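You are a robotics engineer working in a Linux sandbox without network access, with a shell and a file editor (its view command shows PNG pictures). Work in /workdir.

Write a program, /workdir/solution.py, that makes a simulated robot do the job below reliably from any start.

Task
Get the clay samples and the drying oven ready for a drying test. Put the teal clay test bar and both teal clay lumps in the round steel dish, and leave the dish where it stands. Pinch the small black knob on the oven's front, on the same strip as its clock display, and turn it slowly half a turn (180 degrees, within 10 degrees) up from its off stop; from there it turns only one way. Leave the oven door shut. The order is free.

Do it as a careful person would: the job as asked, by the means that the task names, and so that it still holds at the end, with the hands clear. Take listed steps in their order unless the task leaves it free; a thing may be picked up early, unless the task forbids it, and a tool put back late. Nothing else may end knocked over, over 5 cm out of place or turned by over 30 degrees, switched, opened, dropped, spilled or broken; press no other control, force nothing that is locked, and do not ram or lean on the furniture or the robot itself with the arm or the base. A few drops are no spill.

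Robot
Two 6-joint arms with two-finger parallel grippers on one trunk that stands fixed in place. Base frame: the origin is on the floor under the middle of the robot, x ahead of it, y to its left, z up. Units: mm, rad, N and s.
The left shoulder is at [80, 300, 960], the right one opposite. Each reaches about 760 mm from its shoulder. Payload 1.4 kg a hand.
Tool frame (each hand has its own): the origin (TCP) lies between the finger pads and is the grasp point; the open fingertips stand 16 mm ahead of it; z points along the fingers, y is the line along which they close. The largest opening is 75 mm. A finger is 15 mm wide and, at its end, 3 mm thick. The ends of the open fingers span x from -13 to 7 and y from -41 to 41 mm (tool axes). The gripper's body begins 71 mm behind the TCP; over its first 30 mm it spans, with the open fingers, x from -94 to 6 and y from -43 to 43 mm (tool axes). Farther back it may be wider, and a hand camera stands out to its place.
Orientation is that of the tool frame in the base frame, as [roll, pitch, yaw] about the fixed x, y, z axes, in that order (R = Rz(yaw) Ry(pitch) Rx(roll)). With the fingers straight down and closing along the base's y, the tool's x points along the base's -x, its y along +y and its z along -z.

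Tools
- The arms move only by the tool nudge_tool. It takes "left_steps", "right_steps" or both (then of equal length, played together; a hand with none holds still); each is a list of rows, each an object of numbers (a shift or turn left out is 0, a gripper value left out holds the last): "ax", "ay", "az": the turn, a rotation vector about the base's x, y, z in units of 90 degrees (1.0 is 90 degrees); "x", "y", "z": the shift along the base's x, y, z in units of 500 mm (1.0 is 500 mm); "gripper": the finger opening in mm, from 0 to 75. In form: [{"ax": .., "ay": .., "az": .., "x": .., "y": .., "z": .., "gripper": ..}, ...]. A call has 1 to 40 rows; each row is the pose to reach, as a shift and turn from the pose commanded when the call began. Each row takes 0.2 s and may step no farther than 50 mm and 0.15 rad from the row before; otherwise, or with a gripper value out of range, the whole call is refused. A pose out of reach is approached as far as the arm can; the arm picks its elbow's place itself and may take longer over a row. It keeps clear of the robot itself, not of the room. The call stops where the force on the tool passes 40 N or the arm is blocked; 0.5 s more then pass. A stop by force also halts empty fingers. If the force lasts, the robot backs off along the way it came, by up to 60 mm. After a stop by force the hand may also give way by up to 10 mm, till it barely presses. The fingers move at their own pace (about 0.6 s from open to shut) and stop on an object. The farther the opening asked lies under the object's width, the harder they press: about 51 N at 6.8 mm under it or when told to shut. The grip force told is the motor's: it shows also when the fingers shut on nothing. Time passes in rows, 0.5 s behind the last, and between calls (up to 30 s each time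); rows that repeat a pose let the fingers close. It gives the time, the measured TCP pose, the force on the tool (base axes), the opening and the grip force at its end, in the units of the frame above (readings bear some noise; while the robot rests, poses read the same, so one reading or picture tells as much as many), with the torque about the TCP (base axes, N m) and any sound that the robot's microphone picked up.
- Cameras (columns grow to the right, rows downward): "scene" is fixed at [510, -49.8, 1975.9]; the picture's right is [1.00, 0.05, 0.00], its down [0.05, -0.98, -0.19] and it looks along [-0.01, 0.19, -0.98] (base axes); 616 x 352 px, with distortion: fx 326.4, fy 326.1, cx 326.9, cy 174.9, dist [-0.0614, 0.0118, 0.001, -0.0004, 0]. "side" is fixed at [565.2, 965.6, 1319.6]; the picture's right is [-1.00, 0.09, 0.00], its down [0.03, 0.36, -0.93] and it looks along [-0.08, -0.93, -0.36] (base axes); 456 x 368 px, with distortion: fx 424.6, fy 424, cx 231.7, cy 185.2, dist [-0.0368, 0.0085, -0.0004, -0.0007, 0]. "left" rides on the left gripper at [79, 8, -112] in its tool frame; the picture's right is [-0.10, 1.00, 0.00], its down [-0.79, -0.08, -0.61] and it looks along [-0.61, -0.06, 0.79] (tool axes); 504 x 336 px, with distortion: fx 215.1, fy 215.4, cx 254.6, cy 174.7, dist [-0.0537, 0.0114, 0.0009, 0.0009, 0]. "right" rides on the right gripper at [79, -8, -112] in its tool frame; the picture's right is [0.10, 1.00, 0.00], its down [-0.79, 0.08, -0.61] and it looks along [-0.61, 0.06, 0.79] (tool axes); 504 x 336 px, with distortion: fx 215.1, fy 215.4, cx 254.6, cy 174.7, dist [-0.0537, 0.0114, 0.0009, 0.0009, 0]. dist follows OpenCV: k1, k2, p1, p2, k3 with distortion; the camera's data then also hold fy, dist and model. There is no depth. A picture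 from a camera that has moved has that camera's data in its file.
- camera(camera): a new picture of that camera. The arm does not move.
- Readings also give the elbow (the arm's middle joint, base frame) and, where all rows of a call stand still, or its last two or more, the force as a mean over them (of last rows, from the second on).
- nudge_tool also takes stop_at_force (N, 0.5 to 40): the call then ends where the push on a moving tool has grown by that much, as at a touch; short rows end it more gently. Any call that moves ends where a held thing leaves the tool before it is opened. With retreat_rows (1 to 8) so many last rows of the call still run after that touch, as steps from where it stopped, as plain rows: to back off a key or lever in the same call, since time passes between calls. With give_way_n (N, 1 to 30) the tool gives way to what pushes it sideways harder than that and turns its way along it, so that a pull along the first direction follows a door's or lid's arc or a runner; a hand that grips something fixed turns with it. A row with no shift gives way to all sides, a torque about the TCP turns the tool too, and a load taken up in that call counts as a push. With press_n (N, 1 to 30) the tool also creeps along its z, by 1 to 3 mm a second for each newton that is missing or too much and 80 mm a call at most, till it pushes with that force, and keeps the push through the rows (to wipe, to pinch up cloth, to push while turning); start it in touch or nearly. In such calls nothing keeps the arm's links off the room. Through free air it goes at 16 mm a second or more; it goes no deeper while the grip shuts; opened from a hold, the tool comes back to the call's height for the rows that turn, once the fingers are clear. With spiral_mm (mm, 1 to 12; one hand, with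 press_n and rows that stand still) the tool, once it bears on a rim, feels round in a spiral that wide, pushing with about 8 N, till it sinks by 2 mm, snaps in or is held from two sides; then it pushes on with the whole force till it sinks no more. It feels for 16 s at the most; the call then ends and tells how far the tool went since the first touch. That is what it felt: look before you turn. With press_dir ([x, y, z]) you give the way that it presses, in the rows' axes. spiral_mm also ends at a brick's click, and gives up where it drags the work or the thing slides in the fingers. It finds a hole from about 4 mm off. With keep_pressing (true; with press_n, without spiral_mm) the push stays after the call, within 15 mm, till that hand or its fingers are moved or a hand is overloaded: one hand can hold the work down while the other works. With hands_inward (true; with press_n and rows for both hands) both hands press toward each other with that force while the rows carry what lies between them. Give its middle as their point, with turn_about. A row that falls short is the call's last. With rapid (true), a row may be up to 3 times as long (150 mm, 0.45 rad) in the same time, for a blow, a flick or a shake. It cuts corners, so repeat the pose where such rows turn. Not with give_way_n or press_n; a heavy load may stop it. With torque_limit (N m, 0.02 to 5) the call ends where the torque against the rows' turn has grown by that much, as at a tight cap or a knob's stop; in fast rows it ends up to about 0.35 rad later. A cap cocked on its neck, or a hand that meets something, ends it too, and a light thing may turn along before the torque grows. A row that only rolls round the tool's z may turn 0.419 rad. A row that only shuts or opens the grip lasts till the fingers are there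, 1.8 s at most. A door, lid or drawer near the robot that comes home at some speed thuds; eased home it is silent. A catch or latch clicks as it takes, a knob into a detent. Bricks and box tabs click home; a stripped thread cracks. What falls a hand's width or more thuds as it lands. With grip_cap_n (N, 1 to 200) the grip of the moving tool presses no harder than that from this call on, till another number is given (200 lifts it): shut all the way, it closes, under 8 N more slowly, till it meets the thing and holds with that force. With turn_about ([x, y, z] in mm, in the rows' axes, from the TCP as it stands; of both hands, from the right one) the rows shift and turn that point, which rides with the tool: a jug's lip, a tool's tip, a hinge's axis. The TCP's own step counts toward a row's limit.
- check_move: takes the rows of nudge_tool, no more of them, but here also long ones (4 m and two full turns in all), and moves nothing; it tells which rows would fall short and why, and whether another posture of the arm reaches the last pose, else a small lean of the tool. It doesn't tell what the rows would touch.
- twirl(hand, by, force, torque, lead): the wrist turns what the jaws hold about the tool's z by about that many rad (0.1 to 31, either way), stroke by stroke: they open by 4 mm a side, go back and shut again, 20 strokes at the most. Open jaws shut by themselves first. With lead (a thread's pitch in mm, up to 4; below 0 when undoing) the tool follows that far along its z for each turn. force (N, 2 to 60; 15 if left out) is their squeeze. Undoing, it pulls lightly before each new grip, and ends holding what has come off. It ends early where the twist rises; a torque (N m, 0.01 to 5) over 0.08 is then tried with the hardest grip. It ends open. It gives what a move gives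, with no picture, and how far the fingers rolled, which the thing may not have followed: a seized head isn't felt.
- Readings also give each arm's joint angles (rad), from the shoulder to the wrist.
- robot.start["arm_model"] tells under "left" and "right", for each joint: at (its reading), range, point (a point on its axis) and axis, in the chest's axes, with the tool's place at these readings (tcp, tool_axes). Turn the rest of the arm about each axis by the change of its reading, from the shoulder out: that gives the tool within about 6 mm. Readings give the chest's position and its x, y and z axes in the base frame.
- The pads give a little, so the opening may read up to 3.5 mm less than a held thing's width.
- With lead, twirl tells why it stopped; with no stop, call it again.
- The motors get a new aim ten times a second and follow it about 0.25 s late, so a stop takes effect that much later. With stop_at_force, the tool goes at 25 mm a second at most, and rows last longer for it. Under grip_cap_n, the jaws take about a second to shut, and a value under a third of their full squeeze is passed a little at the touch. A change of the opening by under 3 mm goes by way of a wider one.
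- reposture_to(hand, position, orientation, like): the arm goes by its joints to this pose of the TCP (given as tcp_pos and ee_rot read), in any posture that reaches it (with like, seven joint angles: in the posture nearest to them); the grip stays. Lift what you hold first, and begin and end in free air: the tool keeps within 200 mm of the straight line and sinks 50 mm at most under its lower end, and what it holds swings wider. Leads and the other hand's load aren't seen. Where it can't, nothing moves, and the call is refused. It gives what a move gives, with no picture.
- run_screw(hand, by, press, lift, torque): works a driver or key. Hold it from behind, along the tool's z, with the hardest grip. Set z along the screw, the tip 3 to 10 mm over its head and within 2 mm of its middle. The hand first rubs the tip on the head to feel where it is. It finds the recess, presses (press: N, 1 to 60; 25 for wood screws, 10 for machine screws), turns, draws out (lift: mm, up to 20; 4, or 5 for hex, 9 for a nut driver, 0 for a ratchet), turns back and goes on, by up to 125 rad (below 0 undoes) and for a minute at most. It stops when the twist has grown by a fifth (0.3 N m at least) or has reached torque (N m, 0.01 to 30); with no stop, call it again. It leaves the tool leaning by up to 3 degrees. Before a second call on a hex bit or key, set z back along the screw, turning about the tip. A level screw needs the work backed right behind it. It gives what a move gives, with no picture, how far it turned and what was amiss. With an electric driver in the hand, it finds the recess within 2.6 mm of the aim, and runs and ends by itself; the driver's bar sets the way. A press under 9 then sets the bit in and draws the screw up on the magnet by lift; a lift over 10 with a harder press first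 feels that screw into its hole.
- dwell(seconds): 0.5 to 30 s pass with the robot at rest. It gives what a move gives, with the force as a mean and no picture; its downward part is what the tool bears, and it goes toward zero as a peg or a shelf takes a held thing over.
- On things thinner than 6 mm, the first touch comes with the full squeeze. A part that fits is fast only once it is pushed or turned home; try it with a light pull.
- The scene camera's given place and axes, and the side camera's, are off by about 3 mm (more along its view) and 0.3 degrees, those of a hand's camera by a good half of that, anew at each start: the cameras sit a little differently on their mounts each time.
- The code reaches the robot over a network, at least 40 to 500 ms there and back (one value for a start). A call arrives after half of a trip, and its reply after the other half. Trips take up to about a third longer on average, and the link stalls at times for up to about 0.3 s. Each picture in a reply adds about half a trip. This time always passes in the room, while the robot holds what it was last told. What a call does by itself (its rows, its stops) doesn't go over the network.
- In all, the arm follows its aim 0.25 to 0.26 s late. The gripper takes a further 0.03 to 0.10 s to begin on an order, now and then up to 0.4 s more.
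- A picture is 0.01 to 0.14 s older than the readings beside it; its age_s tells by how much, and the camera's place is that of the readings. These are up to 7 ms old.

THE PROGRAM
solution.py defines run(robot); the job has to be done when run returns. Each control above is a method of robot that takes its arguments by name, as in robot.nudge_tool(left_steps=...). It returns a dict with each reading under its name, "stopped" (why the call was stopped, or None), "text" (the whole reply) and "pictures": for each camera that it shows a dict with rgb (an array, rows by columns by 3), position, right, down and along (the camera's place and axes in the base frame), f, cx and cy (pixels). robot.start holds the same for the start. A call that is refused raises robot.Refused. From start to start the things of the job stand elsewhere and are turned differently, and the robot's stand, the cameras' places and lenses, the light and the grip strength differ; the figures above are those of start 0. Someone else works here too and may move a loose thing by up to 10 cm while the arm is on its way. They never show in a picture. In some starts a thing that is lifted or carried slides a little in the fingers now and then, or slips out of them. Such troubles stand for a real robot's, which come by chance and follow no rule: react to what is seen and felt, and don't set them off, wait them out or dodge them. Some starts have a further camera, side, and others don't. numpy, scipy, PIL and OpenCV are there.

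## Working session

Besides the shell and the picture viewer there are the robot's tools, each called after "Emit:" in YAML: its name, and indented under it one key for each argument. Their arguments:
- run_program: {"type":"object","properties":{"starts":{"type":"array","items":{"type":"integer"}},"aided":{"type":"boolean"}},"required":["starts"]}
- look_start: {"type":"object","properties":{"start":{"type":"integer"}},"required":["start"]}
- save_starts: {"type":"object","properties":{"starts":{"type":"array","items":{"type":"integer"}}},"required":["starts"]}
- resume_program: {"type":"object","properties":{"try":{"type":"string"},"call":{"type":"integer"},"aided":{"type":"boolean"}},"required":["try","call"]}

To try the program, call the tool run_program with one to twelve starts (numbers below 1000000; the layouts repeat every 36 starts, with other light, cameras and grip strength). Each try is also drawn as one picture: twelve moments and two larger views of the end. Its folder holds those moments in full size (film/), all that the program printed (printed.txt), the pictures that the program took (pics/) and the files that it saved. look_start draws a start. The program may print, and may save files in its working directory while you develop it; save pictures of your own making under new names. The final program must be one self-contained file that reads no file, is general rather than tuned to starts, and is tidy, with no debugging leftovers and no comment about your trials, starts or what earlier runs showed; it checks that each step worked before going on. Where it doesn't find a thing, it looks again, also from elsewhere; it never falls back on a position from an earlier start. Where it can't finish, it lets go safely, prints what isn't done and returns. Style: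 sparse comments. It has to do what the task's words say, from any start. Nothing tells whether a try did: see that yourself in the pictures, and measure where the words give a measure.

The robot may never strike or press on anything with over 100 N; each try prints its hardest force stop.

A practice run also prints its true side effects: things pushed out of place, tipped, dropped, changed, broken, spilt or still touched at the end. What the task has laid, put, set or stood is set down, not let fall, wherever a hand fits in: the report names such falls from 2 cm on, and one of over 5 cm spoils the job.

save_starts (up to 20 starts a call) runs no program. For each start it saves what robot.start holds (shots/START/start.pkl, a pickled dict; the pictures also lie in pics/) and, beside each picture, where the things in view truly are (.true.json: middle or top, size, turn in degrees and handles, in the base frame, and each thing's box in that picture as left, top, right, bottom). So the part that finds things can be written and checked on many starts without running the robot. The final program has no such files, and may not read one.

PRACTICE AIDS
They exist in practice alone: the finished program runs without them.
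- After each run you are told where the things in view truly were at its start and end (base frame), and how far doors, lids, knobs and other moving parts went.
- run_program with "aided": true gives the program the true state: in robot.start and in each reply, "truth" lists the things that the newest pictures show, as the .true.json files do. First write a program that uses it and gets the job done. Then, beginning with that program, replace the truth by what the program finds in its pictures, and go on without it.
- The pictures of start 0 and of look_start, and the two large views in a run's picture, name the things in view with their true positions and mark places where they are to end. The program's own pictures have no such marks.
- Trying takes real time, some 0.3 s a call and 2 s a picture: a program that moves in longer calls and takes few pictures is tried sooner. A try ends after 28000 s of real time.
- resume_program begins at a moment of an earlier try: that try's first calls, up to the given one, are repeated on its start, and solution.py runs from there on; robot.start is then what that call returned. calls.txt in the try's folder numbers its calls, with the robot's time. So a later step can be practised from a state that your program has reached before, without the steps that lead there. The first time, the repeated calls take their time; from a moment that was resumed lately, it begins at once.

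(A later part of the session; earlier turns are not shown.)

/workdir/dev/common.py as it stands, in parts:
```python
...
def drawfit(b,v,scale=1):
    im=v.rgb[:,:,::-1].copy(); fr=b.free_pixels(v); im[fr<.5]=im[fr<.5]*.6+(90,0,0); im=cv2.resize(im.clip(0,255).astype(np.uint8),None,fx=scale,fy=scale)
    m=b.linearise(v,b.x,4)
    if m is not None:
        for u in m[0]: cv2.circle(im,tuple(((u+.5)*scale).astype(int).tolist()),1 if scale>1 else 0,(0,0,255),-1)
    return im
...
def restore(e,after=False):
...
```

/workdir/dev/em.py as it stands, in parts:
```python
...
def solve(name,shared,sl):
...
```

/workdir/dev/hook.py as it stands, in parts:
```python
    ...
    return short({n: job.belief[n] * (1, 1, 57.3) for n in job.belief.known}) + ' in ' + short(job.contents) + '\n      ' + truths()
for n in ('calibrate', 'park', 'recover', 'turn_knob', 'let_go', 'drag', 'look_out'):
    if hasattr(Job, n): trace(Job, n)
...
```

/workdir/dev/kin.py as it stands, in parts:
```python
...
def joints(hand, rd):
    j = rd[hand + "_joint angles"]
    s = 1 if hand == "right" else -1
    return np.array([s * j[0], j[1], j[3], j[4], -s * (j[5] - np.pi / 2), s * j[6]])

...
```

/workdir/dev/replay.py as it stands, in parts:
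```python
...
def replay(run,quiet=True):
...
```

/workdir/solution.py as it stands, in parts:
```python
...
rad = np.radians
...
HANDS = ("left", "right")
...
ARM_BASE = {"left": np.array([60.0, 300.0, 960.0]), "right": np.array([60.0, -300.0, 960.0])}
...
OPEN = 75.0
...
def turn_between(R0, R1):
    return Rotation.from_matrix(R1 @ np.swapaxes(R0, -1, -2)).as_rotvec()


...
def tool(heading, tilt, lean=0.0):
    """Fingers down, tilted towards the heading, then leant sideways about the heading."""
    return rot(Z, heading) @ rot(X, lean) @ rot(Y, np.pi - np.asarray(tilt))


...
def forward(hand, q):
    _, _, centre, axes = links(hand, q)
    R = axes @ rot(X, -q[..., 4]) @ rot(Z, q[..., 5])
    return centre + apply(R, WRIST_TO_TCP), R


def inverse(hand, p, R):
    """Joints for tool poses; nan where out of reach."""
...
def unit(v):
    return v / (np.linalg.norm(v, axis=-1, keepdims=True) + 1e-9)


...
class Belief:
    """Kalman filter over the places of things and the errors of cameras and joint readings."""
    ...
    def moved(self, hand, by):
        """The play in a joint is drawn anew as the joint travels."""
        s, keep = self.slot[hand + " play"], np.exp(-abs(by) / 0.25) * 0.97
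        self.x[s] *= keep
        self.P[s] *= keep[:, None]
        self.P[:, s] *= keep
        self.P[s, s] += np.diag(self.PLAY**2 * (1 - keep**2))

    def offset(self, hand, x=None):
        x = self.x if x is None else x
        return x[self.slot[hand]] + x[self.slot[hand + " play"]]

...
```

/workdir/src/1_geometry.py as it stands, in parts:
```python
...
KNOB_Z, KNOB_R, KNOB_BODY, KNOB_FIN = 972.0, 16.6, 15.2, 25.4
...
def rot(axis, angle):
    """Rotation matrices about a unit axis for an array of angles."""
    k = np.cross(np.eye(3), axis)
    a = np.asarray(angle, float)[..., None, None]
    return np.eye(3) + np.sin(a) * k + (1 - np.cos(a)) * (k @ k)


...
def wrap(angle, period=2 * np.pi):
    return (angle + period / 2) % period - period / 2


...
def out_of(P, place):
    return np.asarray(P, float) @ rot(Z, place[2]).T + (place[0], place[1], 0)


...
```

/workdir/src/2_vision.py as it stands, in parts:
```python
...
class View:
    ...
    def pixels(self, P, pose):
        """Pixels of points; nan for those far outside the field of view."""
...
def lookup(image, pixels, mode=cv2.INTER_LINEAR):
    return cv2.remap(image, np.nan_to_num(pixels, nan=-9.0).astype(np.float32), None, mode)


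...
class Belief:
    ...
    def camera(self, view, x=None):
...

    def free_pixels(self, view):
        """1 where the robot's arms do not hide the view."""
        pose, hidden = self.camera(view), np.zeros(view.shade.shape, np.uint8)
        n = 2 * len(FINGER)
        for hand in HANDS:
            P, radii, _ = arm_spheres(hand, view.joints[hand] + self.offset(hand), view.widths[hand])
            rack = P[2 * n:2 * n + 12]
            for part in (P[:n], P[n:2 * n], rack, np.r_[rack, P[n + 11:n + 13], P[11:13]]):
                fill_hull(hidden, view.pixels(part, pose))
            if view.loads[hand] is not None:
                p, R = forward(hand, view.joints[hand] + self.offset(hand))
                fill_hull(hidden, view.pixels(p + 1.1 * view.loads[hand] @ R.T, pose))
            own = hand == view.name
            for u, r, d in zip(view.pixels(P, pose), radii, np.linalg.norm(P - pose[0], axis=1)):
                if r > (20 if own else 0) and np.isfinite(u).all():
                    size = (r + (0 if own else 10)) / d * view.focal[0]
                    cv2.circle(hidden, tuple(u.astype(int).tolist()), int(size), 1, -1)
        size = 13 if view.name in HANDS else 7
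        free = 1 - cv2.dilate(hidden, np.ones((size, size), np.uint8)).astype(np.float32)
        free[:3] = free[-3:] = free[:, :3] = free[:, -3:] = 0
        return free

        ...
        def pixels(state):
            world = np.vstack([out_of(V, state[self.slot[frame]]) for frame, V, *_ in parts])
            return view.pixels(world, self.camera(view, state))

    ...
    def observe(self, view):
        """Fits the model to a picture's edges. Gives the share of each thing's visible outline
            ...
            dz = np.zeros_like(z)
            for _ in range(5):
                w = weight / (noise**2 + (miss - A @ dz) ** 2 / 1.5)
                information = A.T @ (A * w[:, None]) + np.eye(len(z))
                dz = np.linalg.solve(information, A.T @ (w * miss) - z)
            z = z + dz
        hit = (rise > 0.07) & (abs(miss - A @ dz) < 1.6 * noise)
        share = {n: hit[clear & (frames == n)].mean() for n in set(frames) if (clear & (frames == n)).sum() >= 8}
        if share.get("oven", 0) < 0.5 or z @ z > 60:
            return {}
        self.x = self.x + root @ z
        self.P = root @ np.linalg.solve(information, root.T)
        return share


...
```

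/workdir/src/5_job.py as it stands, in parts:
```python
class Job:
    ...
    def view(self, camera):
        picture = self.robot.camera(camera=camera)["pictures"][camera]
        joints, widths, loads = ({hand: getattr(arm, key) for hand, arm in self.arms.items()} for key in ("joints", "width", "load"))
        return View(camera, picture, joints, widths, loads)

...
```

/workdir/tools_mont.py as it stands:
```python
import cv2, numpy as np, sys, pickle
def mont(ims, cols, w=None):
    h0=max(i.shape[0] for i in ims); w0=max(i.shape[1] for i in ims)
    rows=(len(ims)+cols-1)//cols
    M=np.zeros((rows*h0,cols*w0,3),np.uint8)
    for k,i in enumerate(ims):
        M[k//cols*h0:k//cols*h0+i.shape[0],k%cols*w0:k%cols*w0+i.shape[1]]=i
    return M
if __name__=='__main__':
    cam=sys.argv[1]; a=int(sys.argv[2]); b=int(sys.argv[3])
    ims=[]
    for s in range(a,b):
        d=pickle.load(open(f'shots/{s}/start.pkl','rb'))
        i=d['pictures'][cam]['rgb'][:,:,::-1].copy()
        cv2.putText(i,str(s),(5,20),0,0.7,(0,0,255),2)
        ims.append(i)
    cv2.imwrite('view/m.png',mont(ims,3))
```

View /workdir/view/m.png

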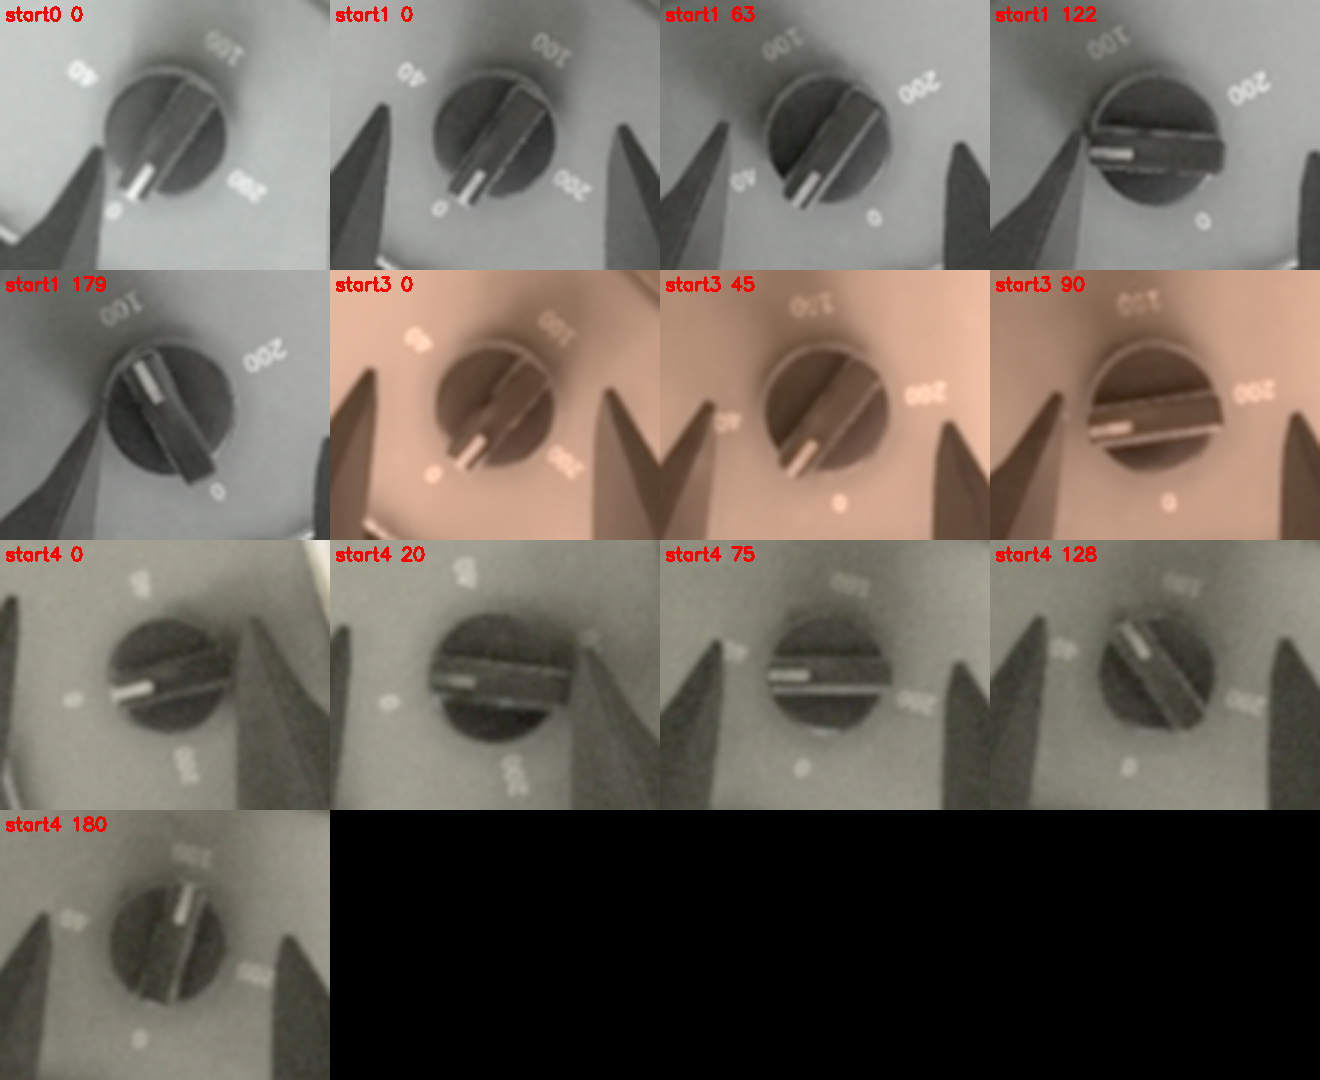

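```bash
cd /workdir && sed -n '/plan_strokes/,$p' runs/010_start4/trace.txt | sed -E 's/TRUE.*dial/dial/; s/ button\[.*//; s/lead \[.*//' | cut -c1-190; sed -n '/plan_strokes/,$p' runs/010_start1/trace.txt | sed -E 's/TRUE.*dial/dial/; s/ button\[.*//; s/lead \[.*//' | cut -c1-190 | head -40
```

```text
   #102 plan_strokes(<<run_path>.Room object at 0x7fc416969f60>) -> [4.15 right 1.00 3 -1.22 1.13] 
#102 t210 park(left)
      #103 t215 r rows 15 tcp [ 657.4 -196.3  980.7] F [-1.5 -2.5  3. ] w 51.5 0.0  
   #104 observe(view:right) -> {dish:0.86 oven:0.91} off [ 0.5 -0.4  0.7 -0.9 -0.7  0.5] tcp [-3.1  3.7  1.3]
   #104 read_knob(right) -> 0.00 dial0.0
      #105 t218 r rows 2 tcp [ 661.7 -184.   974.2] F [ 3.2  2.6 -0.3] w 51.7 0.2  
   #105 settle([ 657.5 -180.2  974.5] arr 3 1) -> 1.85 err [0.9 0.5 1.5] 
   #106 observe(view:right) -> {dish:0.96 oven:0.87} off [ 0.6 -0.5  1.1 -1.2 -0.8  0.5] tcp [-3.9  4.1  0.7]
      #107 t221 r rows 8 tcp [ 675.4 -179.7  960. ] F [-13.8  -3.8   0.8] w 51.7 0.0  
      #108 t223 r rows 7 tcp [ 676.7 -181.2  960.3] F [-24.1  -2.5  -0.2] w 51.5 0.1  
      #109 t225 r rows 7 tcp [ 677.1 -182.6  961.1] F [-19.3   3.9  -3.1] w 51.4 0.2  
      #110 t228 r rows 7 tcp [ 677.6 -187.1  961.2] F [-11.6   8.9  -3.8] w 51.2 0.1  
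      #111 t230 r rows 7 tcp [ 677.4 -190.2  960.8] F [-16.3   7.8  -5.5] w 51.1 0.0  
   #111 settle([ 692.7 -179.9  974.5] arr 1.80) -> 23.03 err [-18.3  -5.1 -13. ] 
      #112 t232 r rows 3 tcp [ 677.9 -197.2  977.2] F [-15.9   7.5  -3.8] w 0.0 35.7  
      #113 t234 r rows 3 tcp [ 675.6 -190.   956.8] F [-16.9   8.   -4.7] w 51.2 0.0  
      #114 t236 r rows 11 tcp [ 677.8 -194.4  981.1] F [ 6.   4.3 -2.8] w 52.2 1.2  
   #115 observe(view:right) -> {dish:0.88 oven:0.94} off [ 0.9 -0.5  1.5 -1.5 -0.7  0.5] tcp [-5.1  6.9 -1. ]
   #115 read_knob(right) -> 0.36 dial20.5
      #116 t239 r rows 3 tcp [ 669.3 -209.7  997.7] F [-3.1 -0.9 -2.5] w 52.0 0.1  
      #117 t241 r rows 7 tcp [ 659.6 -188.   973.9] F [-7.5 -4.4  1. ] w 52.0 0.1  
   #117 settle([ 657.9 -180.3  974.8] arr 3 1) -> 3.94 err [-2.7 -1.5 -2.4] 
   #118 observe(view:right) -> {dish:0.89 oven:0.93} off [ 0.7 -0.6  1.6 -1.7 -0.9  0.6] tcp [-4.6  4.3  0.3]
      #119 t244 r rows 8 tcp [ 689.2 -188.9  980.5] F [-12.6  -5.9   0.1] w 52.0 0.0  
      #120 t246 r rows 5 tcp [ 697.1 -187.8  975.5] F [0.5 1.1 0.3] w 52.0 0.0  
      #121 t247 r rows 2 tcp [ 693.8 -182.3  974.8] F [-14.1  -7.   -0.8] w 52.0 0.0  
      #122 t248 r rows 2 tcp [ 699.3 -183.9  979.1] F [0.7 0.8 1.2] w 52.0 0.1  
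      #123 t250 r rows 3 tcp [ 696.9 -187.4  975.3] F [-3.  -1.8  0.1] w 52.0 0.0  
   #123 settle([ 692.9 -180.1  974.8] arr 1.80) -> 2.44 err [ 0.3 -1.9  1.5] 
      #124 t252 r rows 3 tcp [ 697.1 -186.8  973.9] F [-8.9 -3.5  0.6] w 34.7 52.1  
      #125 t258 r rows 28 tcp [ 696.1 -191.5  977.9] F [19.1  5.2  1.7] w 34.7 52.5  
      #126 t261 r rows 3 tcp [ 696.2 -190.1  976.9] F [-1.  -0.1  0.1] w 51.6 0.0  
      #127 t264 r rows 10 tcp [ 656.6 -188.8  978.4] F [ 7.1  1.6 -0.1] w 51.6 0.1  
   #128 observe(view:right) -> {dish:0.75 oven:0.73} off [ 0.7 -0.7  1.7 -1.6 -0.8  0.7] tcp [-2.6  5.7 -0.8]
   #128 read_knob(right) -> 1.31 dial74.9
      #129 t268 r rows 15 tcp [ 662.6 -183.6  974.6] F [ 0.  -0.5  2.5] w 51.6 0.1  
   #129 settle([ 658.  -180.3  974.8] arr 3 1) -> 2.70 err [ 0.   2.7 -0.5] 
   #130 observe(view:right) -> {dish:1.00 oven:1.00} off [ 0.6 -0.8  1.9 -1.9 -0.8  0.6] tcp [-4.7  3.8  0.5]
      #131 t271 r rows 8 tcp [ 685.1 -187.5  977.1] F [-10.1  -3.9   0.1] w 51.6 0.1  
      #132 t274 r rows 7 tcp [ 697.6 -184.2  974.5] F [-14.8  -6.4   0. ] w 51.6 0.1  
   #132 settle([ 693.  -180.1  974.8] arr 1.80) -> 1.65 err [1.  1.2 0.5] 
      #133 t275 r rows 3 tcp [ 697.8 -184.5  974.9] F [-3.5 -1.5  1. ] w 34.4 52.1  
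      #134 t282 r rows 27 tcp [ 696.8 -191.   979.7] F [8.3 2.5 1.6] w 34.3 52.3  
      #135 t284 r rows 3 tcp [ 696.9 -189.7  979.4] F [-0.1 -0.9  1.1] w 52.3 0.0  
      #136 t287 r rows 10 tcp [ 658.  -191.5  973.3] F [7.3 1.1 0.5] w 52.3 0.0  
   #137 observe(view:right) -> {dish:0.79 oven:0.70} off [ 0.6 -0.9  2.2 -1.8 -0.6  0.9] tcp [-3.1  5.1 -1.2]
   #137 read_knob(right) -> 2.24 dial128.1
      #138 t291 r rows 14 tcp [ 662.2 -182.6  975.3] F [-0.2  1.   2.2] w 52.3 0.1  
   #138 settle([ 657.9 -180.4  974.9] arr 3 1) -> 2.45 err [-0.9  2.1 -1. ] 
   #139 observe(view:right) -> {dish:0.96 oven:1.00} off [ 0.6 -1.   2.2 -2.1 -0.6  0.6] tcp [-5.1  3.9  0.2]
      #140 t294 r rows 8 tcp [ 685.7 -185.4  977.5] F [-9.1 -4.4  0.4] w 52.3 0.0  
      #141 t296 r rows 6 tcp [ 696.6 -185.5  976.8] F [-7.  -3.2 -0.8] w 52.3 0.0  
      #142 t298 r rows 2 tcp [ 698.5 -186.2  974.7] F [-13.5  -5.8  -0.4] w 52.3 0.0  
      #143 t299 r rows 2 tcp [ 697.4 -183.8  974.6] F [ 4.9  2.2 -1.1] w 52.3 0.0  
      #144 t300 r rows 2 tcp [ 696.8 -187.4  973. ] F [ 9.5  4.4 -0.3] w 52.3 0.1  
   #144 settle([ 692.9 -180.2  974.9] arr 1.80) -> 3.21 err [ 0.2 -2.8 -1.5] 
      #145 t302 r rows 3 tcp [ 696.4 -188.   974.3] F [4.  2.  0.5] w 34.2 52.0  
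      #146 t308 r rows 27 tcp [ 695.7 -191.4  975.7] F [ 0.2  0.7 -2.3] w 34.2 51.7  
      #147 t310 r rows 3 tcp [ 695.7 -190.5  975.4] F [-1.4  0.5 -0.6] w 52.2 0.1  
      #148 t313 r rows 10 tcp [ 658.7 -190.8  980.3] F [11.3  2.3  1.1] w 52.2 0.0  
   #149 observe(view:right) -> {dish:0.76 oven:0.83} off [ 0.6 -1.   2.4 -2.  -0.5  1. ] tcp [-3.4  5.3 -1.1]
   #149 read_knob(right) -> 3.15 dial180.2
#149 t313 park(right)
      #150 t317 r rows 13 tcp [ 393.7 -300.4 1073. ] F [1.6 0.3 2.4] w 52.2 0.0  
END calls 150 clock 317 cpu 22
   #89 plan_strokes(<<run_path>.Room object at 0x7f11924e1f60>) -> [9.45 right 1.22 0 -0.52 1.13] 
#89 t154 park(left)
      #90 t159 r rows 13 tcp [ 662.  -187.3  976.3] F [-0.3 -0.6  0.4] w 52.2 0.1  
   #91 observe(view:right) -> {dish:0.75 oven:0.83} off [-0.1  0.7 -0.5  0.9 -0.   0.8] tcp [ 0.1 -0.2 -7.1]
   #91 read_knob(right) -> 0.00 dial0.0
      #92 t160 r rows 2 tcp [ 660.4 -185.6  980.4] F [5.5 1.8 1.1] w 52.2 0.0  
      #93 t162 r rows 2 tcp [ 664.1 -184.7  987. ] F [-5.3 -2.3  0. ] w 52.2 0.1  
   #93 settle([ 662.6 -184.1  975.6] arr 3 1) -> 4.24 err [ 1.7 -1.1  3.7] 
   #94 observe(view:right) -> {dish:1.00 oven:0.78} off [ 0.2  0.7 -0.4  0.8  0.   0.8] tcp [-0.6  2.9 -7.4]
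      #95 t164 r rows 6 tcp [ 686.5 -186.7  982.3] F [-6.9 -1.5 -0.4] w 52.2 0.1  
      #96 t166 r rows 5 tcp [ 696.7 -186.3  983.3] F [-8.9 -0.7 -0.9] w 52.2 0.1  
   #96 settle([ 697.6 -183.7  975.6] arr 1.80) -> 1.57 err [-1.5  0.4 -0.2] 
      #97 t167 r rows 3 tcp [ 696.7 -186.7  984.2] F [-6.3 -0.7  1.7] w 34.8 60.2  
      #98 t174 r rows 31 tcp [ 697.2 -193.6  983.1] F [-0.9 -0.3  3.2] w 34.8 60.3  
      #99 t175 r rows 3 tcp [ 697.2 -193.7  983. ] F [-1.5 -0.8  2.5] w 51.8 0.1  
      #100 t178 r rows 8 tcp [ 664.  -187.4  981.5] F [ 6.  -0.4 -0.3] w 51.8 0.1  
   #101 observe(view:right) -> {dish:0.93 oven:0.84} off [0.2 0.5 0.4 0.3 0.3 1.2] tcp [-2.5  3.2 -8.6]
   #101 read_knob(right) -> 1.09 dial62.6
      #102 t182 r rows 16 tcp [ 666.8 -186.6  986.3] F [-1.6 -0.2  1.1] w 51.8 0.0  
      #103 t183 r rows 2 tcp [ 661.7 -185.9  980.4] F [10.1  1.9  0.1] w 51.8 0.0  
   #103 settle([ 662.8 -184.1  975.7] arr 3 1) -> 4.81 err [-2.7 -0.4 -4. ] 
   #104 observe(view:right) -> {dish:0.70 oven:0.81} off [-0.1  0.5  0.4  0.3 -0.1  0.8] tcp [-1.4 -1.5 -8.9]
      #105 t185 r rows 7 tcp [ 686.4 -181.   984.6] F [-7.2 -1.5  0.4] w 51.8 0.1  
      #106 t187 r rows 5 tcp [ 696.5 -181.9  984.7] F [-9.7 -2.  -0.3] w 51.8 0.0  
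      #107 t188 r rows 2 tcp [ 696.5 -182.   984.7] F [-4.2  1.5  3.2] w 51.8 0.0  
      #108 t189 r rows 2 tcp [ 696.8 -181.9  984.4] F [-5.9  0.9  3.1] w 51.8 0.0  
      #109 t190 r rows 2 tcp [ 697.  -182.   984.5] F [-6.2  0.8  4.2] w 51.8 0.0  
   #109 settle([ 697.9 -183.8  975.7] arr 1.80) -> 2.31 err [-1.6  1.4  0.9] 
      #110 t191 r rows 3 tcp [ 697.6 -185.3  986.2] F [-7.8  0.1  3.7] w 34.8 60.2  
      #111 t198 r rows 30 tcp [ 697.9 -195.   984.9] F [-13.9  -2.1   4.9] w 34.8 59.8  
      #112 t200 r rows 3 tcp [ 697.1 -194.   986. ] F [ 0.7 -0.5  0.2] w 51.8 0.0  
      #113 t202 r rows 8 tcp [ 666.9 -182.6  986.3] F [7.5 0.5 0.4] w 51.8 0.1  
   #114 observe(view:right) -> {dish:0.86 oven:0.84} off [0.1 0.4 0.6 0.1 0.3 1.2] tcp [-2.6  2.1 -8.9]
   #114 read_knob(right) -> 2.12 dial121.7
      #115 t206 r rows 16 tcp [ 666.7 -184.9  979.6] F [-4.  -1.7  0.4] w 51.8 0.1  
      #116 t208 r rows 2 tcp [ 663.2 -185.9  986. ] F [ 8.4  3.7 -1.2] w 51.8 0.0  
   #116 settle([ 662.8 -184.2  975.7] arr 3 1) -> 2.26 err [-1.4 -1.1  1.3] 
   #117 observe(view:right) -> {dish:0.95 oven:0.79} off [-0.1  0.5  0.5  0.  -0.1  0.8] tcp [-1.3 -1.4 -9.2]
      #118 t210 r rows 7 tcp [ 688.9 -180.1  984.9] F [-6.5 -1.9  0.4] w 51.8 0.0  
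      #119 t211 r rows 4 tcp [ 696.  -181.7  984.6] F [-11.2  -2.2  -0.6] w 51.8 0.0  
```

```bash
cd /workdir && cat > src/4_motion.py <<'E'
class Trouble(Exception):
    """A step did not work out."""


class Arm:
    """Moves an arm by its true joint angles, leading each joint by its sag and its friction."""

    FRICTION = rad([0.2, 0.75, 0.42, 0.33, 0.3, 0.27])
    SAG_UNDER_BAR = rad([0, -0.55, -0.15, -0.6, 0, 0])

    def __init__(self, robot, belief, hand):
        self.robot, self.belief, self.hand = robot, belief, hand
        self.read(robot.start)
        self.aim = self.joints.copy()
        self.sag = np.zeros(6)
        self.weight = 0.0
        self.load = None
        self.calibrated = False

    def read(self, reply):
        j, side = reply[self.hand + "_joint angles"], 1 if self.hand == "right" else -1
        self.joints = np.array([side * j[0], j[1], j[3], j[4], side * (np.pi / 2 - j[5]), side * j[6]])
        self.width = reply[self.hand + "_gripper_width"]

    @property
    def q(self):
        return self.joints + self.belief.offset(self.hand)

    @property
    def pose(self):
        return forward(self.hand, self.q)

    def lead(self, joints, way):
        reach = np.linalg.norm((forward(self.hand, joints)[0] - ARM_BASE[self.hand])[:2])
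        return self.sag + self.weight * self.SAG_UNDER_BAR + way * self.FRICTION * (1, reach / 550, 1, 1, 1, 1)

    def send(self, aims, opening=None):
        p, R = forward(self.hand, np.vstack([self.aim, aims]))
        steps = np.c_[(p[1:] - p[0]) / 500, turn_between(R[0], R[1:]) / (np.pi / 2)]
        grip = {} if opening is None else {"gripper": float(np.clip(opening, 0, OPEN))}
        rows = [dict(zip(("x", "y", "z", "ax", "ay", "az"), step), **grip) for step in steps.tolist()]
        reply, before = self.robot.nudge_tool(**{self.hand + "_steps": rows}), self.joints
        self.read(reply)
        self.belief.moved(self.hand, self.joints - before)
        self.aim = aims[-1]
        if reply["stopped"]:
            self.aim = self.joints.copy()
            self.sag[:] = 0
            raise Trouble(f"the {self.hand} arm was stopped ({reply['stopped']})")

    def grip(self, opening):
        self.send(np.tile(self.aim, (3, 1)), opening)

    def follow(self, path, speed, opening=None):
        """Eases along a path of joint angles, at up to speed mm/s."""
        if not np.isfinite(path).all():
            raise Trouble(f"a pose is out of the {self.hand} arm's reach")
        time = np.r_[0, np.cumsum(np.maximum(self.effort(path, 300), 250 * abs(np.diff(path, axis=0)).max(1)))] / speed
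        s = np.linspace(0, 1, int(np.ceil(1.4 * time[-1] / 0.2)) + 2)[1:]
        eased = (s - 0.4 * np.sin(2 * np.pi * s) / (2 * np.pi)) * time[-1]
        goals = np.array([np.interp(eased, time, joint) for joint in path.T]).T - self.belief.offset(self.hand)
        aims, at, way, start = [self.aim], self.joints, np.zeros(6), self.joints
        for goal in goals:
            moving = abs(goal - at) > 2e-3
            way, at = np.where(moving, np.sign(goal - at), way), np.where(moving, goal, at)
            aim = np.where(moving, goal + self.lead(goal, way), aims[-1])
            parts = int(self.effort(np.array([aims[-1], aim]), 330)[0] / 45) + 1
            aims.extend(np.linspace(aims[-1], aim, parts + 1)[1:])
        for chunk in np.array_split(np.array(aims[1:]), (len(aims) + 38) // 40):
            self.send(chunk, opening)
        surprise = np.clip(self.aim - self.joints - self.lead(self.joints, way), -0.012, 0.012)
        self.sag += 0.35 * surprise * (way * (self.joints - start) > 0.03)

    def effort(self, path, lever):
        p, R = forward(self.hand, path)
        return np.maximum(np.linalg.norm(np.diff(p, axis=0), axis=1), lever * np.linalg.norm(turn_between(R[:-1], R[1:]), axis=1))

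    def line(self, p, R, speed, opening=None):
        (p0, R0), s = self.pose, np.linspace(0, 1, 9)[:, None]
        turns = Rotation.from_rotvec(s * turn_between(R0, R)).as_matrix()
        self.follow(inverse(self.hand, p0 + s * (p - p0), turns @ R0), speed, opening)

    def miss(self, p, R, q=None):
        """How far the tool is from a pose, with turns counted as millimetres too."""
        at, axes = forward(self.hand, self.q if q is None else q)
        return np.concatenate([p - at, 90 * turn_between(axes, R)], -1)

    def step(self, p, R):
        """A short, damped move towards a pose, which takes up most of the joints' friction."""
        miss = self.miss(p, R)
        J = (miss - self.miss(p, R, self.q + 1e-4 * np.eye(6))).T / 1e-4
        change = np.linalg.solve(J.T @ J + DAMP**2 * np.eye(6), J.T @ miss)
        way = np.sign(change) * (abs(change) * np.linalg.norm(J, axis=0) > 0.7)
        slack = way * np.maximum(way * (self.joints + self.lead(self.joints, TAKE * way) - self.aim), 0)
        aim = np.clip(self.aim + GAIN * change + slack, *(self.joints + change + self.lead(self.joints, 0) + d for d in (-0.035, 0.035)))
        self.send(np.linspace(self.aim, aim, 3 + int(self.effort(np.array([self.aim, aim]), 330)[0] / 12))[1:])

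    def settle(self, p, R, tolerance, tries=4):
        """Corrects what friction has left of a move, and gives the distance that remains."""
        for _ in range(tries):
            if np.linalg.norm(self.miss(p, R)) < tolerance:
                break
            self.step(p, R)
        return np.linalg.norm(self.miss(p, R))


DAMP, TAKE, GAIN = 30, 0.6, 0.9
E
cat > dev/ex_settle.py <<'E'
def run(robot):
    global DAMP,TAKE,GAIN
    import pickle
    b=Belief(); rng=np.random.default_rng(5); out=[]
    for hand in HANDS:
        arm=Arm(robot,b,hand); s=1 if hand=='left' else -1
        arm.follow(np.linspace(arm.q,[0,-.55,2.3,.25,0,0],20),200)
        for k in range(24):
            DAMP,TAKE,GAIN=[(30,.6,.9),(30,1.,.9),(30,.3,1.),(80,.7,.7)][k%4]
            az=s*rng.uniform(-.5,0); r=rng.uniform(520,610); p=ARM_BASE[hand]+(r*np.cos(az),r*np.sin(az),45); R=tool(az*.5,rad(rng.uniform(45,60)))
            if not np.isfinite(inverse(hand,p,R)).all(): continue
            d=unit(np.array([rng.uniform(.3,1),0,rng.uniform(-1,0)]))
            arm.follow(np.linspace(arm.q,inverse(hand,p-30*d,R),12),200)
            E=[arm.miss(p-30*d,R)]
            for _ in range(4): arm.step(p-30*d,R); E.append(arm.miss(p-30*d,R))
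            for f in (20,10,0): arm.step(p-f*d,R); E.append(arm.miss(p-f*d,R))
            for _ in range(2): arm.step(p,R); E.append(arm.miss(p,R))
            out.append((k%4,np.array(E)))
        arm.follow(np.linspace(arm.q,[0,-.55,2.3,.25,0,0],20),200)
    pickle.dump(out,open('out.pkl','wb'))
E
cat src/[1-4]*.py dev/ex_settle.py > solution.py
```

```text
(no output)
```

Emit:
run_program:
  starts: [1,4]
  aided: true

```text
start 1: the program ran to its end; ended at 563 s after 484 calls; force stops 0; side effects: none; picture: runs/011_start1/film.png
truly, at the start (base frame, mm): clay test bar middle [646.0, 100.0, 912.0], turned -179.0 degrees; steel parts dish middle [584.0, -72.0, 921.0], turned 19.0 degrees; clay lump middle [641.0, 193.0, 909.0], turned 32.0 degrees; clay lump middle [565.0, 203.0, 910.0], turned 156.0 degrees; drying oven heat dial middle [704.0, -190.0, 972.0], turned to 0.0 degrees (shut 0.0, open 270.0); bench scale tare button middle [776.0, 470.0, 964.0], slid to -0.0 (shut 0.0, open 2.0)
truly, at the end (base frame, mm): clay test bar middle [646.0, 100.0, 912.0], turned -179.0 degrees; steel parts dish middle [584.0, -72.0, 921.0], turned 19.0 degrees; clay lump middle [641.0, 193.0, 909.0], turned 32.0 degrees; clay lump middle [565.0, 203.0, 910.0], turned 156.0 degrees; drying oven heat dial middle [704.0, -190.0, 972.0], turned to 0.0 degrees (shut 0.0, open 270.0); bench scale tare button middle [776.0, 470.0, 964.0], slid to -0.0 (shut 0.0, open 2.0)
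truly, parts that move: drying oven heat dial turns from 0 (shut) to 270 (open) degrees: 0 at the start, 0 to 0 on the way, 0 at the end; bench scale tare button slides from 0 (shut) to 2 (open) mm: -0 at the start, -0 to -0 on the way, -0 at the end; drying oven door turns from 0 (shut) to 110 (open) degrees: 0 at the start, 0 to 0 on the way, 0 at the end

start 4: the program ran to its end; ended at 662 s after 484 calls; force stops 0; side effects: none; picture: runs/011_start4/film.png
truly, at the start (base frame, mm): clay test bar middle [538.0, 26.0, 912.0], turned 9.0 degrees; steel parts dish middle [575.0, -222.0, 921.0], turned 8.0 degrees; clay lump middle [646.0, 281.0, 909.0], turned 76.0 degrees; clay lump middle [653.0, 147.0, 910.0], turned 129.0 degrees; drying oven heat dial middle [704.0, -190.0, 972.0], turned to 0.0 degrees (shut 0.0, open 270.0); bench scale tare button middle [776.0, 470.0, 964.0], slid to -0.0 (shut 0.0, open 2.0)
truly, at the end (base frame, mm): clay test bar middle [538.0, 26.0, 912.0], turned 9.0 degrees; steel parts dish middle [575.0, -222.0, 921.0], turned 8.0 degrees; clay lump middle [646.0, 281.0, 909.0], turned 76.0 degrees; clay lump middle [653.0, 147.0, 910.0], turned 129.0 degrees; drying oven heat dial middle [704.0, -190.0, 972.0], turned to 0.0 degrees (shut 0.0, open 270.0); bench scale tare button middle [776.0, 470.0, 964.0], slid to -0.0 (shut 0.0, open 2.0)
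truly, parts that move: drying oven heat dial turns from 0 (shut) to 270 (open) degrees: 0 at the start, 0 to 0 on the way, 0 at the end; bench scale tare button slides from 0 (shut) to 2 (open) mm: -0 at the start, -0 to -0 on the way, -0 at the end; drying oven door turns from 0 (shut) to 110 (open) degrees: 0 at the start, 0 to 0 on the way, 0 at the end
```

```bash
cd /workdir && python3 - <<'E'
import pickle,numpy as np,glob
np.set_printoptions(precision=1,suppress=True,linewidth=170)
O=sum([pickle.load(open(f,'rb')) for f in glob.glob('runs/011*/out.pkl')],[])
for k in range(4):
    E=np.array([e for j,e in O if j==k]); n=np.linalg.norm(E[:,:,:3],axis=2); a=np.linalg.norm(E,axis=2)
    print(k,len(E),'\n med',np.median(n,0),'\n max',n.max(0),'\n all med',np.median(a,0),'\n zmean',E[:,:,2].mean(0))
E
```

```text
0 24 
 med [2.4 2.1 1.9 1.8 1.4 3.1 2.4 2.6 2.3 1.8] 
 max [6.4 4.3 4.7 3.5 4.9 6.3 3.7 6.  6.6 5.1] 
 all med [2.5 2.3 2.  1.9 1.4 3.1 2.4 3.  2.5 2. ] 
 zmean [ 0.2  0.6  0.3 -0.3 -0.7 -1.3 -0.5 -1.4 -0.9  0. ]
1 24 
 med [2.  1.9 1.3 1.4 1.6 2.  2.4 1.9 1.6 1.7] 
 max [3.4 4.3 3.3 4.  3.4 3.7 4.9 5.2 4.9 5.7] 
 all med [2.1 2.  1.3 1.4 1.8 2.1 2.7 2.3 1.8 1.8] 
 zmean [ 0.3 -0.2 -0.  -0.1 -0.3  0.1 -0.2  0.  -0.6  0.4]
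2 24 
 med [2.6 2.1 1.8 1.6 1.4 2.5 2.  1.8 1.  1.6] 
 max [5.9 4.8 3.3 2.7 5.1 6.5 4.1 5.8 5.1 3.3] 
 all med [2.7 2.1 1.9 1.7 1.4 2.6 2.4 2.4 1.3 1.7] 
 zmean [ 0.7 -0.4 -0.4 -0.4 -0.3 -0.7 -0.8 -0.1 -0.3  0.1]
3 24 
 med [2.4 1.8 1.3 1.7 1.4 4.9 5.1 5.8 2.5 1.6] 
 max [ 6.8  4.8  5.6  3.3  3.7  9.2 10.8  7.9  6.4  6.7] 
 all med [2.5 1.8 1.3 1.8 1.5 5.  5.2 6.1 3.  2.3] 
 zmean [-0.5 -0.3 -0.3  0.5  0.2 -3.5 -2.4 -3.8 -1.8 -0.1]
```

```bash
cd /workdir && cat >> src/2_vision.py <<'E'


def knob_angle(belief, view):
    """The way the knob's white pointer points, sharpened by the straight edges of its fin; or None."""
    pose, free = belief.camera(view), belief.free_pixels(view, 3)

    def face(image, angle, along, aside):
        P = np.stack(np.broadcast_arrays(-KNOB_FIN, aside, along), -1) @ np.swapaxes(rot(X, angle), -1, -2)
        return lookup(image, view.pixels(out_of(P + KNOB_Z * Z, belief["oven"]), pose), cv2.INTER_CUBIC)

    angles, along, aside = rad(np.arange(0, 360, 3)), np.linspace(6.5, 13, 8), np.arange(-6, 6.1, 0.5)
    strips = np.array([face(view.grey, a, along[:, None], aside) for a in angles])
    ridge = strips[..., 5:-5] - np.maximum(strips[..., :-10], strips[..., 10:])
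    score = (np.sort(ridge, 1)[:, :6].mean(1) * (1 - 0.02 * aside[5:-5] ** 2)).max(1)
    angle = angles[np.argmax(score)]
    along, aside = np.meshgrid(np.arange(-14, 14.1, 0.5), np.arange(-10, 10.1, 0.5))
    for _ in range(4):
        d_aside, d_along = np.gradient(cv2.GaussianBlur(face(view.grey, angle, along, aside), (0, 0), 1.2))
        g = d_aside + 1j * d_along
        weight = np.clip(1.3 - (along / 11) ** 4 - (aside / 7.5) ** 4, 0, 1) * face(free, angle, along, aside)
        angle += np.angle(np.sum(weight * g * g * (abs(g.real) > 1.5 * abs(g.imag)) / (abs(g) + 0.05))) / 2
    return score, angles[np.argmax(score)], wrap(angle - rad(135)) + rad(135)
E
sed -i 's/def free_pixels(self, view):/def free_pixels(self, view, margin=6):/; s/size = 13 if view.name in HANDS else 7/size = 2 * margin + 1 if view.name in HANDS else 7/' src/2_vision.py
cat > dev/t_knob2.py <<'E'
from common import *
for run in sys.argv[1:]:
    for e in replay(run):
        if 'turn_knob' in e['callers'] and e['name']!='scene' and 'look_out' not in e['callers']:
            b,v=restore(e,True); ang=[t for n,t in e['truth'].items() if 'dial' in n][0]['now']
            s,a0,a=knob_angle(b,v); far=abs(wrap(rad(np.arange(0,360,3))-rad(ang)))>.5
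            print(run,e['n'],'true %.1f'%ang,'coarse %.0f fine %.1f'%(np.degrees(wrap(a0-rad(ang))),np.degrees(a)-ang),'score %.2f other %.2f'%(s[~far].max(),s[far].max()))
E
cd dev; python3 t_knob2.py 010_start0 010_start1 010_start3 010_start4
```

```text
010_start0 108 true 0.0 coarse 0 fine -0.9 score 0.94 other 0.16
010_start0 111 true 0.0 coarse -3 fine -1.1 score 0.91 other 0.09
010_start1 91 true 0.0 coarse 0 fine -0.4 score 0.79 other 0.19
010_start1 94 true 0.0 coarse 3 fine -0.4 score 1.02 other 0.35
010_start1 101 true 62.6 coarse 0 fine 0.5 score 0.81 other 0.39
010_start1 104 true 62.6 coarse -3 fine -0.4 score 1.03 other 0.38
010_start1 114 true 121.7 coarse -5 fine -1.6 score 1.13 other 0.42
010_start1 117 true 121.7 coarse -2 fine -0.4 score 1.28 other 0.40
010_start1 127 true 179.3 coarse 1 fine 0.1 score 1.18 other 0.24
010_start3 94 true 0.0 coarse -3 fine 0.6 score 0.81 other 0.13
010_start3 96 true 0.0 coarse -3 fine -0.3 score 0.78 other 0.19
010_start3 103 true 45.1 coarse -0 fine 1.0 score 0.57 other 0.17
010_start3 105 true 45.1 coarse -3 fine 0.9 score 0.79 other 0.25
010_start3 113 true 89.9 coarse -6 fine 0.9 score 0.57 other 0.46
010_start3 115 true 89.9 coarse -3 fine -0.1 score 0.78 other 0.67
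010_start4 104 true 0.0 coarse 0 fine 1.1 score 1.06 other 0.33
010_start4 106 true 0.0 coarse 0 fine 0.6 score 0.86 other 0.18
010_start4 115 true 20.5 coarse -2 fine -1.5 score 0.68 other 0.27
010_start4 118 true 20.1 coarse -2 fine 0.8 score 1.14 other 0.25
010_start4 128 true 74.9 coarse 0 fine 0.4 score 0.86 other 0.65
010_start4 130 true 74.9 coarse 0 fine 1.0 score 0.74 other 0.50
010_start4 137 true 128.1 coarse 1 fine 0.5 score 0.84 other 0.26
010_start4 139 true 128.1 coarse 1 fine 2.3 score 0.96 other 0.30
010_start4 149 true 180.2 coarse 3 fine -1.5 score 0.81 other 0.43
```

```bash
cd /workdir && python3 - <<'E'
import re
s=open('src/2_vision.py').read()
s=s.replace('''    score = (np.sort(ridge, 1)[:, :6].mean(1) * (1 - 0.02 * aside[5:-5] ** 2)).max(1)
    angle = angles[np.argmax(score)]
''','''    ridge = np.sort(ridge, 1)[:, :6].mean(1)
    ridge = ridge - np.maximum(np.roll(ridge, len(angles) // 2, 0)[:, ::-1], 0)
    score = (ridge * (1 - 0.03 * aside[5:-5] ** 2)).max(1)
    angle = angles[np.argmax(score)]
''')
s=s.replace('''        if share.get("oven", 0) < 0.5 or z @ z > 60:
''','''        self.dbg = {n: (hit[clear & (frames == n)].sum(), (clear & (frames == n)).sum()) for n in set(frames)}, z @ z
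        if share.get("oven", 0) < 0.5 or z @ z > 60:
''')
open('src/2_vision.py','w').write(s)
E
cd dev; python3 t_knob2.py 010_start0 010_start1 010_start3 010_start4 | awk '{print $10,$12}' | tr '\n' ';'; python3 - <<'E'
from common import *
ims=[]
for e in replay('010_start0'):
    if not e['res'] and len(ims)<2:
        b,v=restore(e); ims.append(drawfit(b,v)); print(b.observe(v),b.dbg)
cv2.imwrite('/workdir/view/m.png',mont(ims,2))
E
```

```text
0.93 0.14;0.91 0.07;0.78 0.16;1.01 0.31;0.80 0.30;1.03 0.33;1.12 0.39;1.28 0.34;1.18 0.23;0.80 0.12;0.77 0.17;0.56 0.15;0.78 0.23;0.57 0.39;0.78 0.59;1.06 0.29;0.85 0.15;0.68 0.26;1.13 0.23;0.86 0.60;0.74 0.43;0.83 0.25;0.96 0.28;0.81 0.40;{} ({np.str_('oven'): (np.int64(3), np.int64(4)), np.str_('first lump'): (np.int64(31), np.int64(31))}, np.float64(1.4604550739092887))
{} ({np.str_('oven'): (np.int64(5), np.int64(5)), np.str_('second lump'): (np.int64(29), np.int64(30))}, np.float64(2.411170723724348))
```

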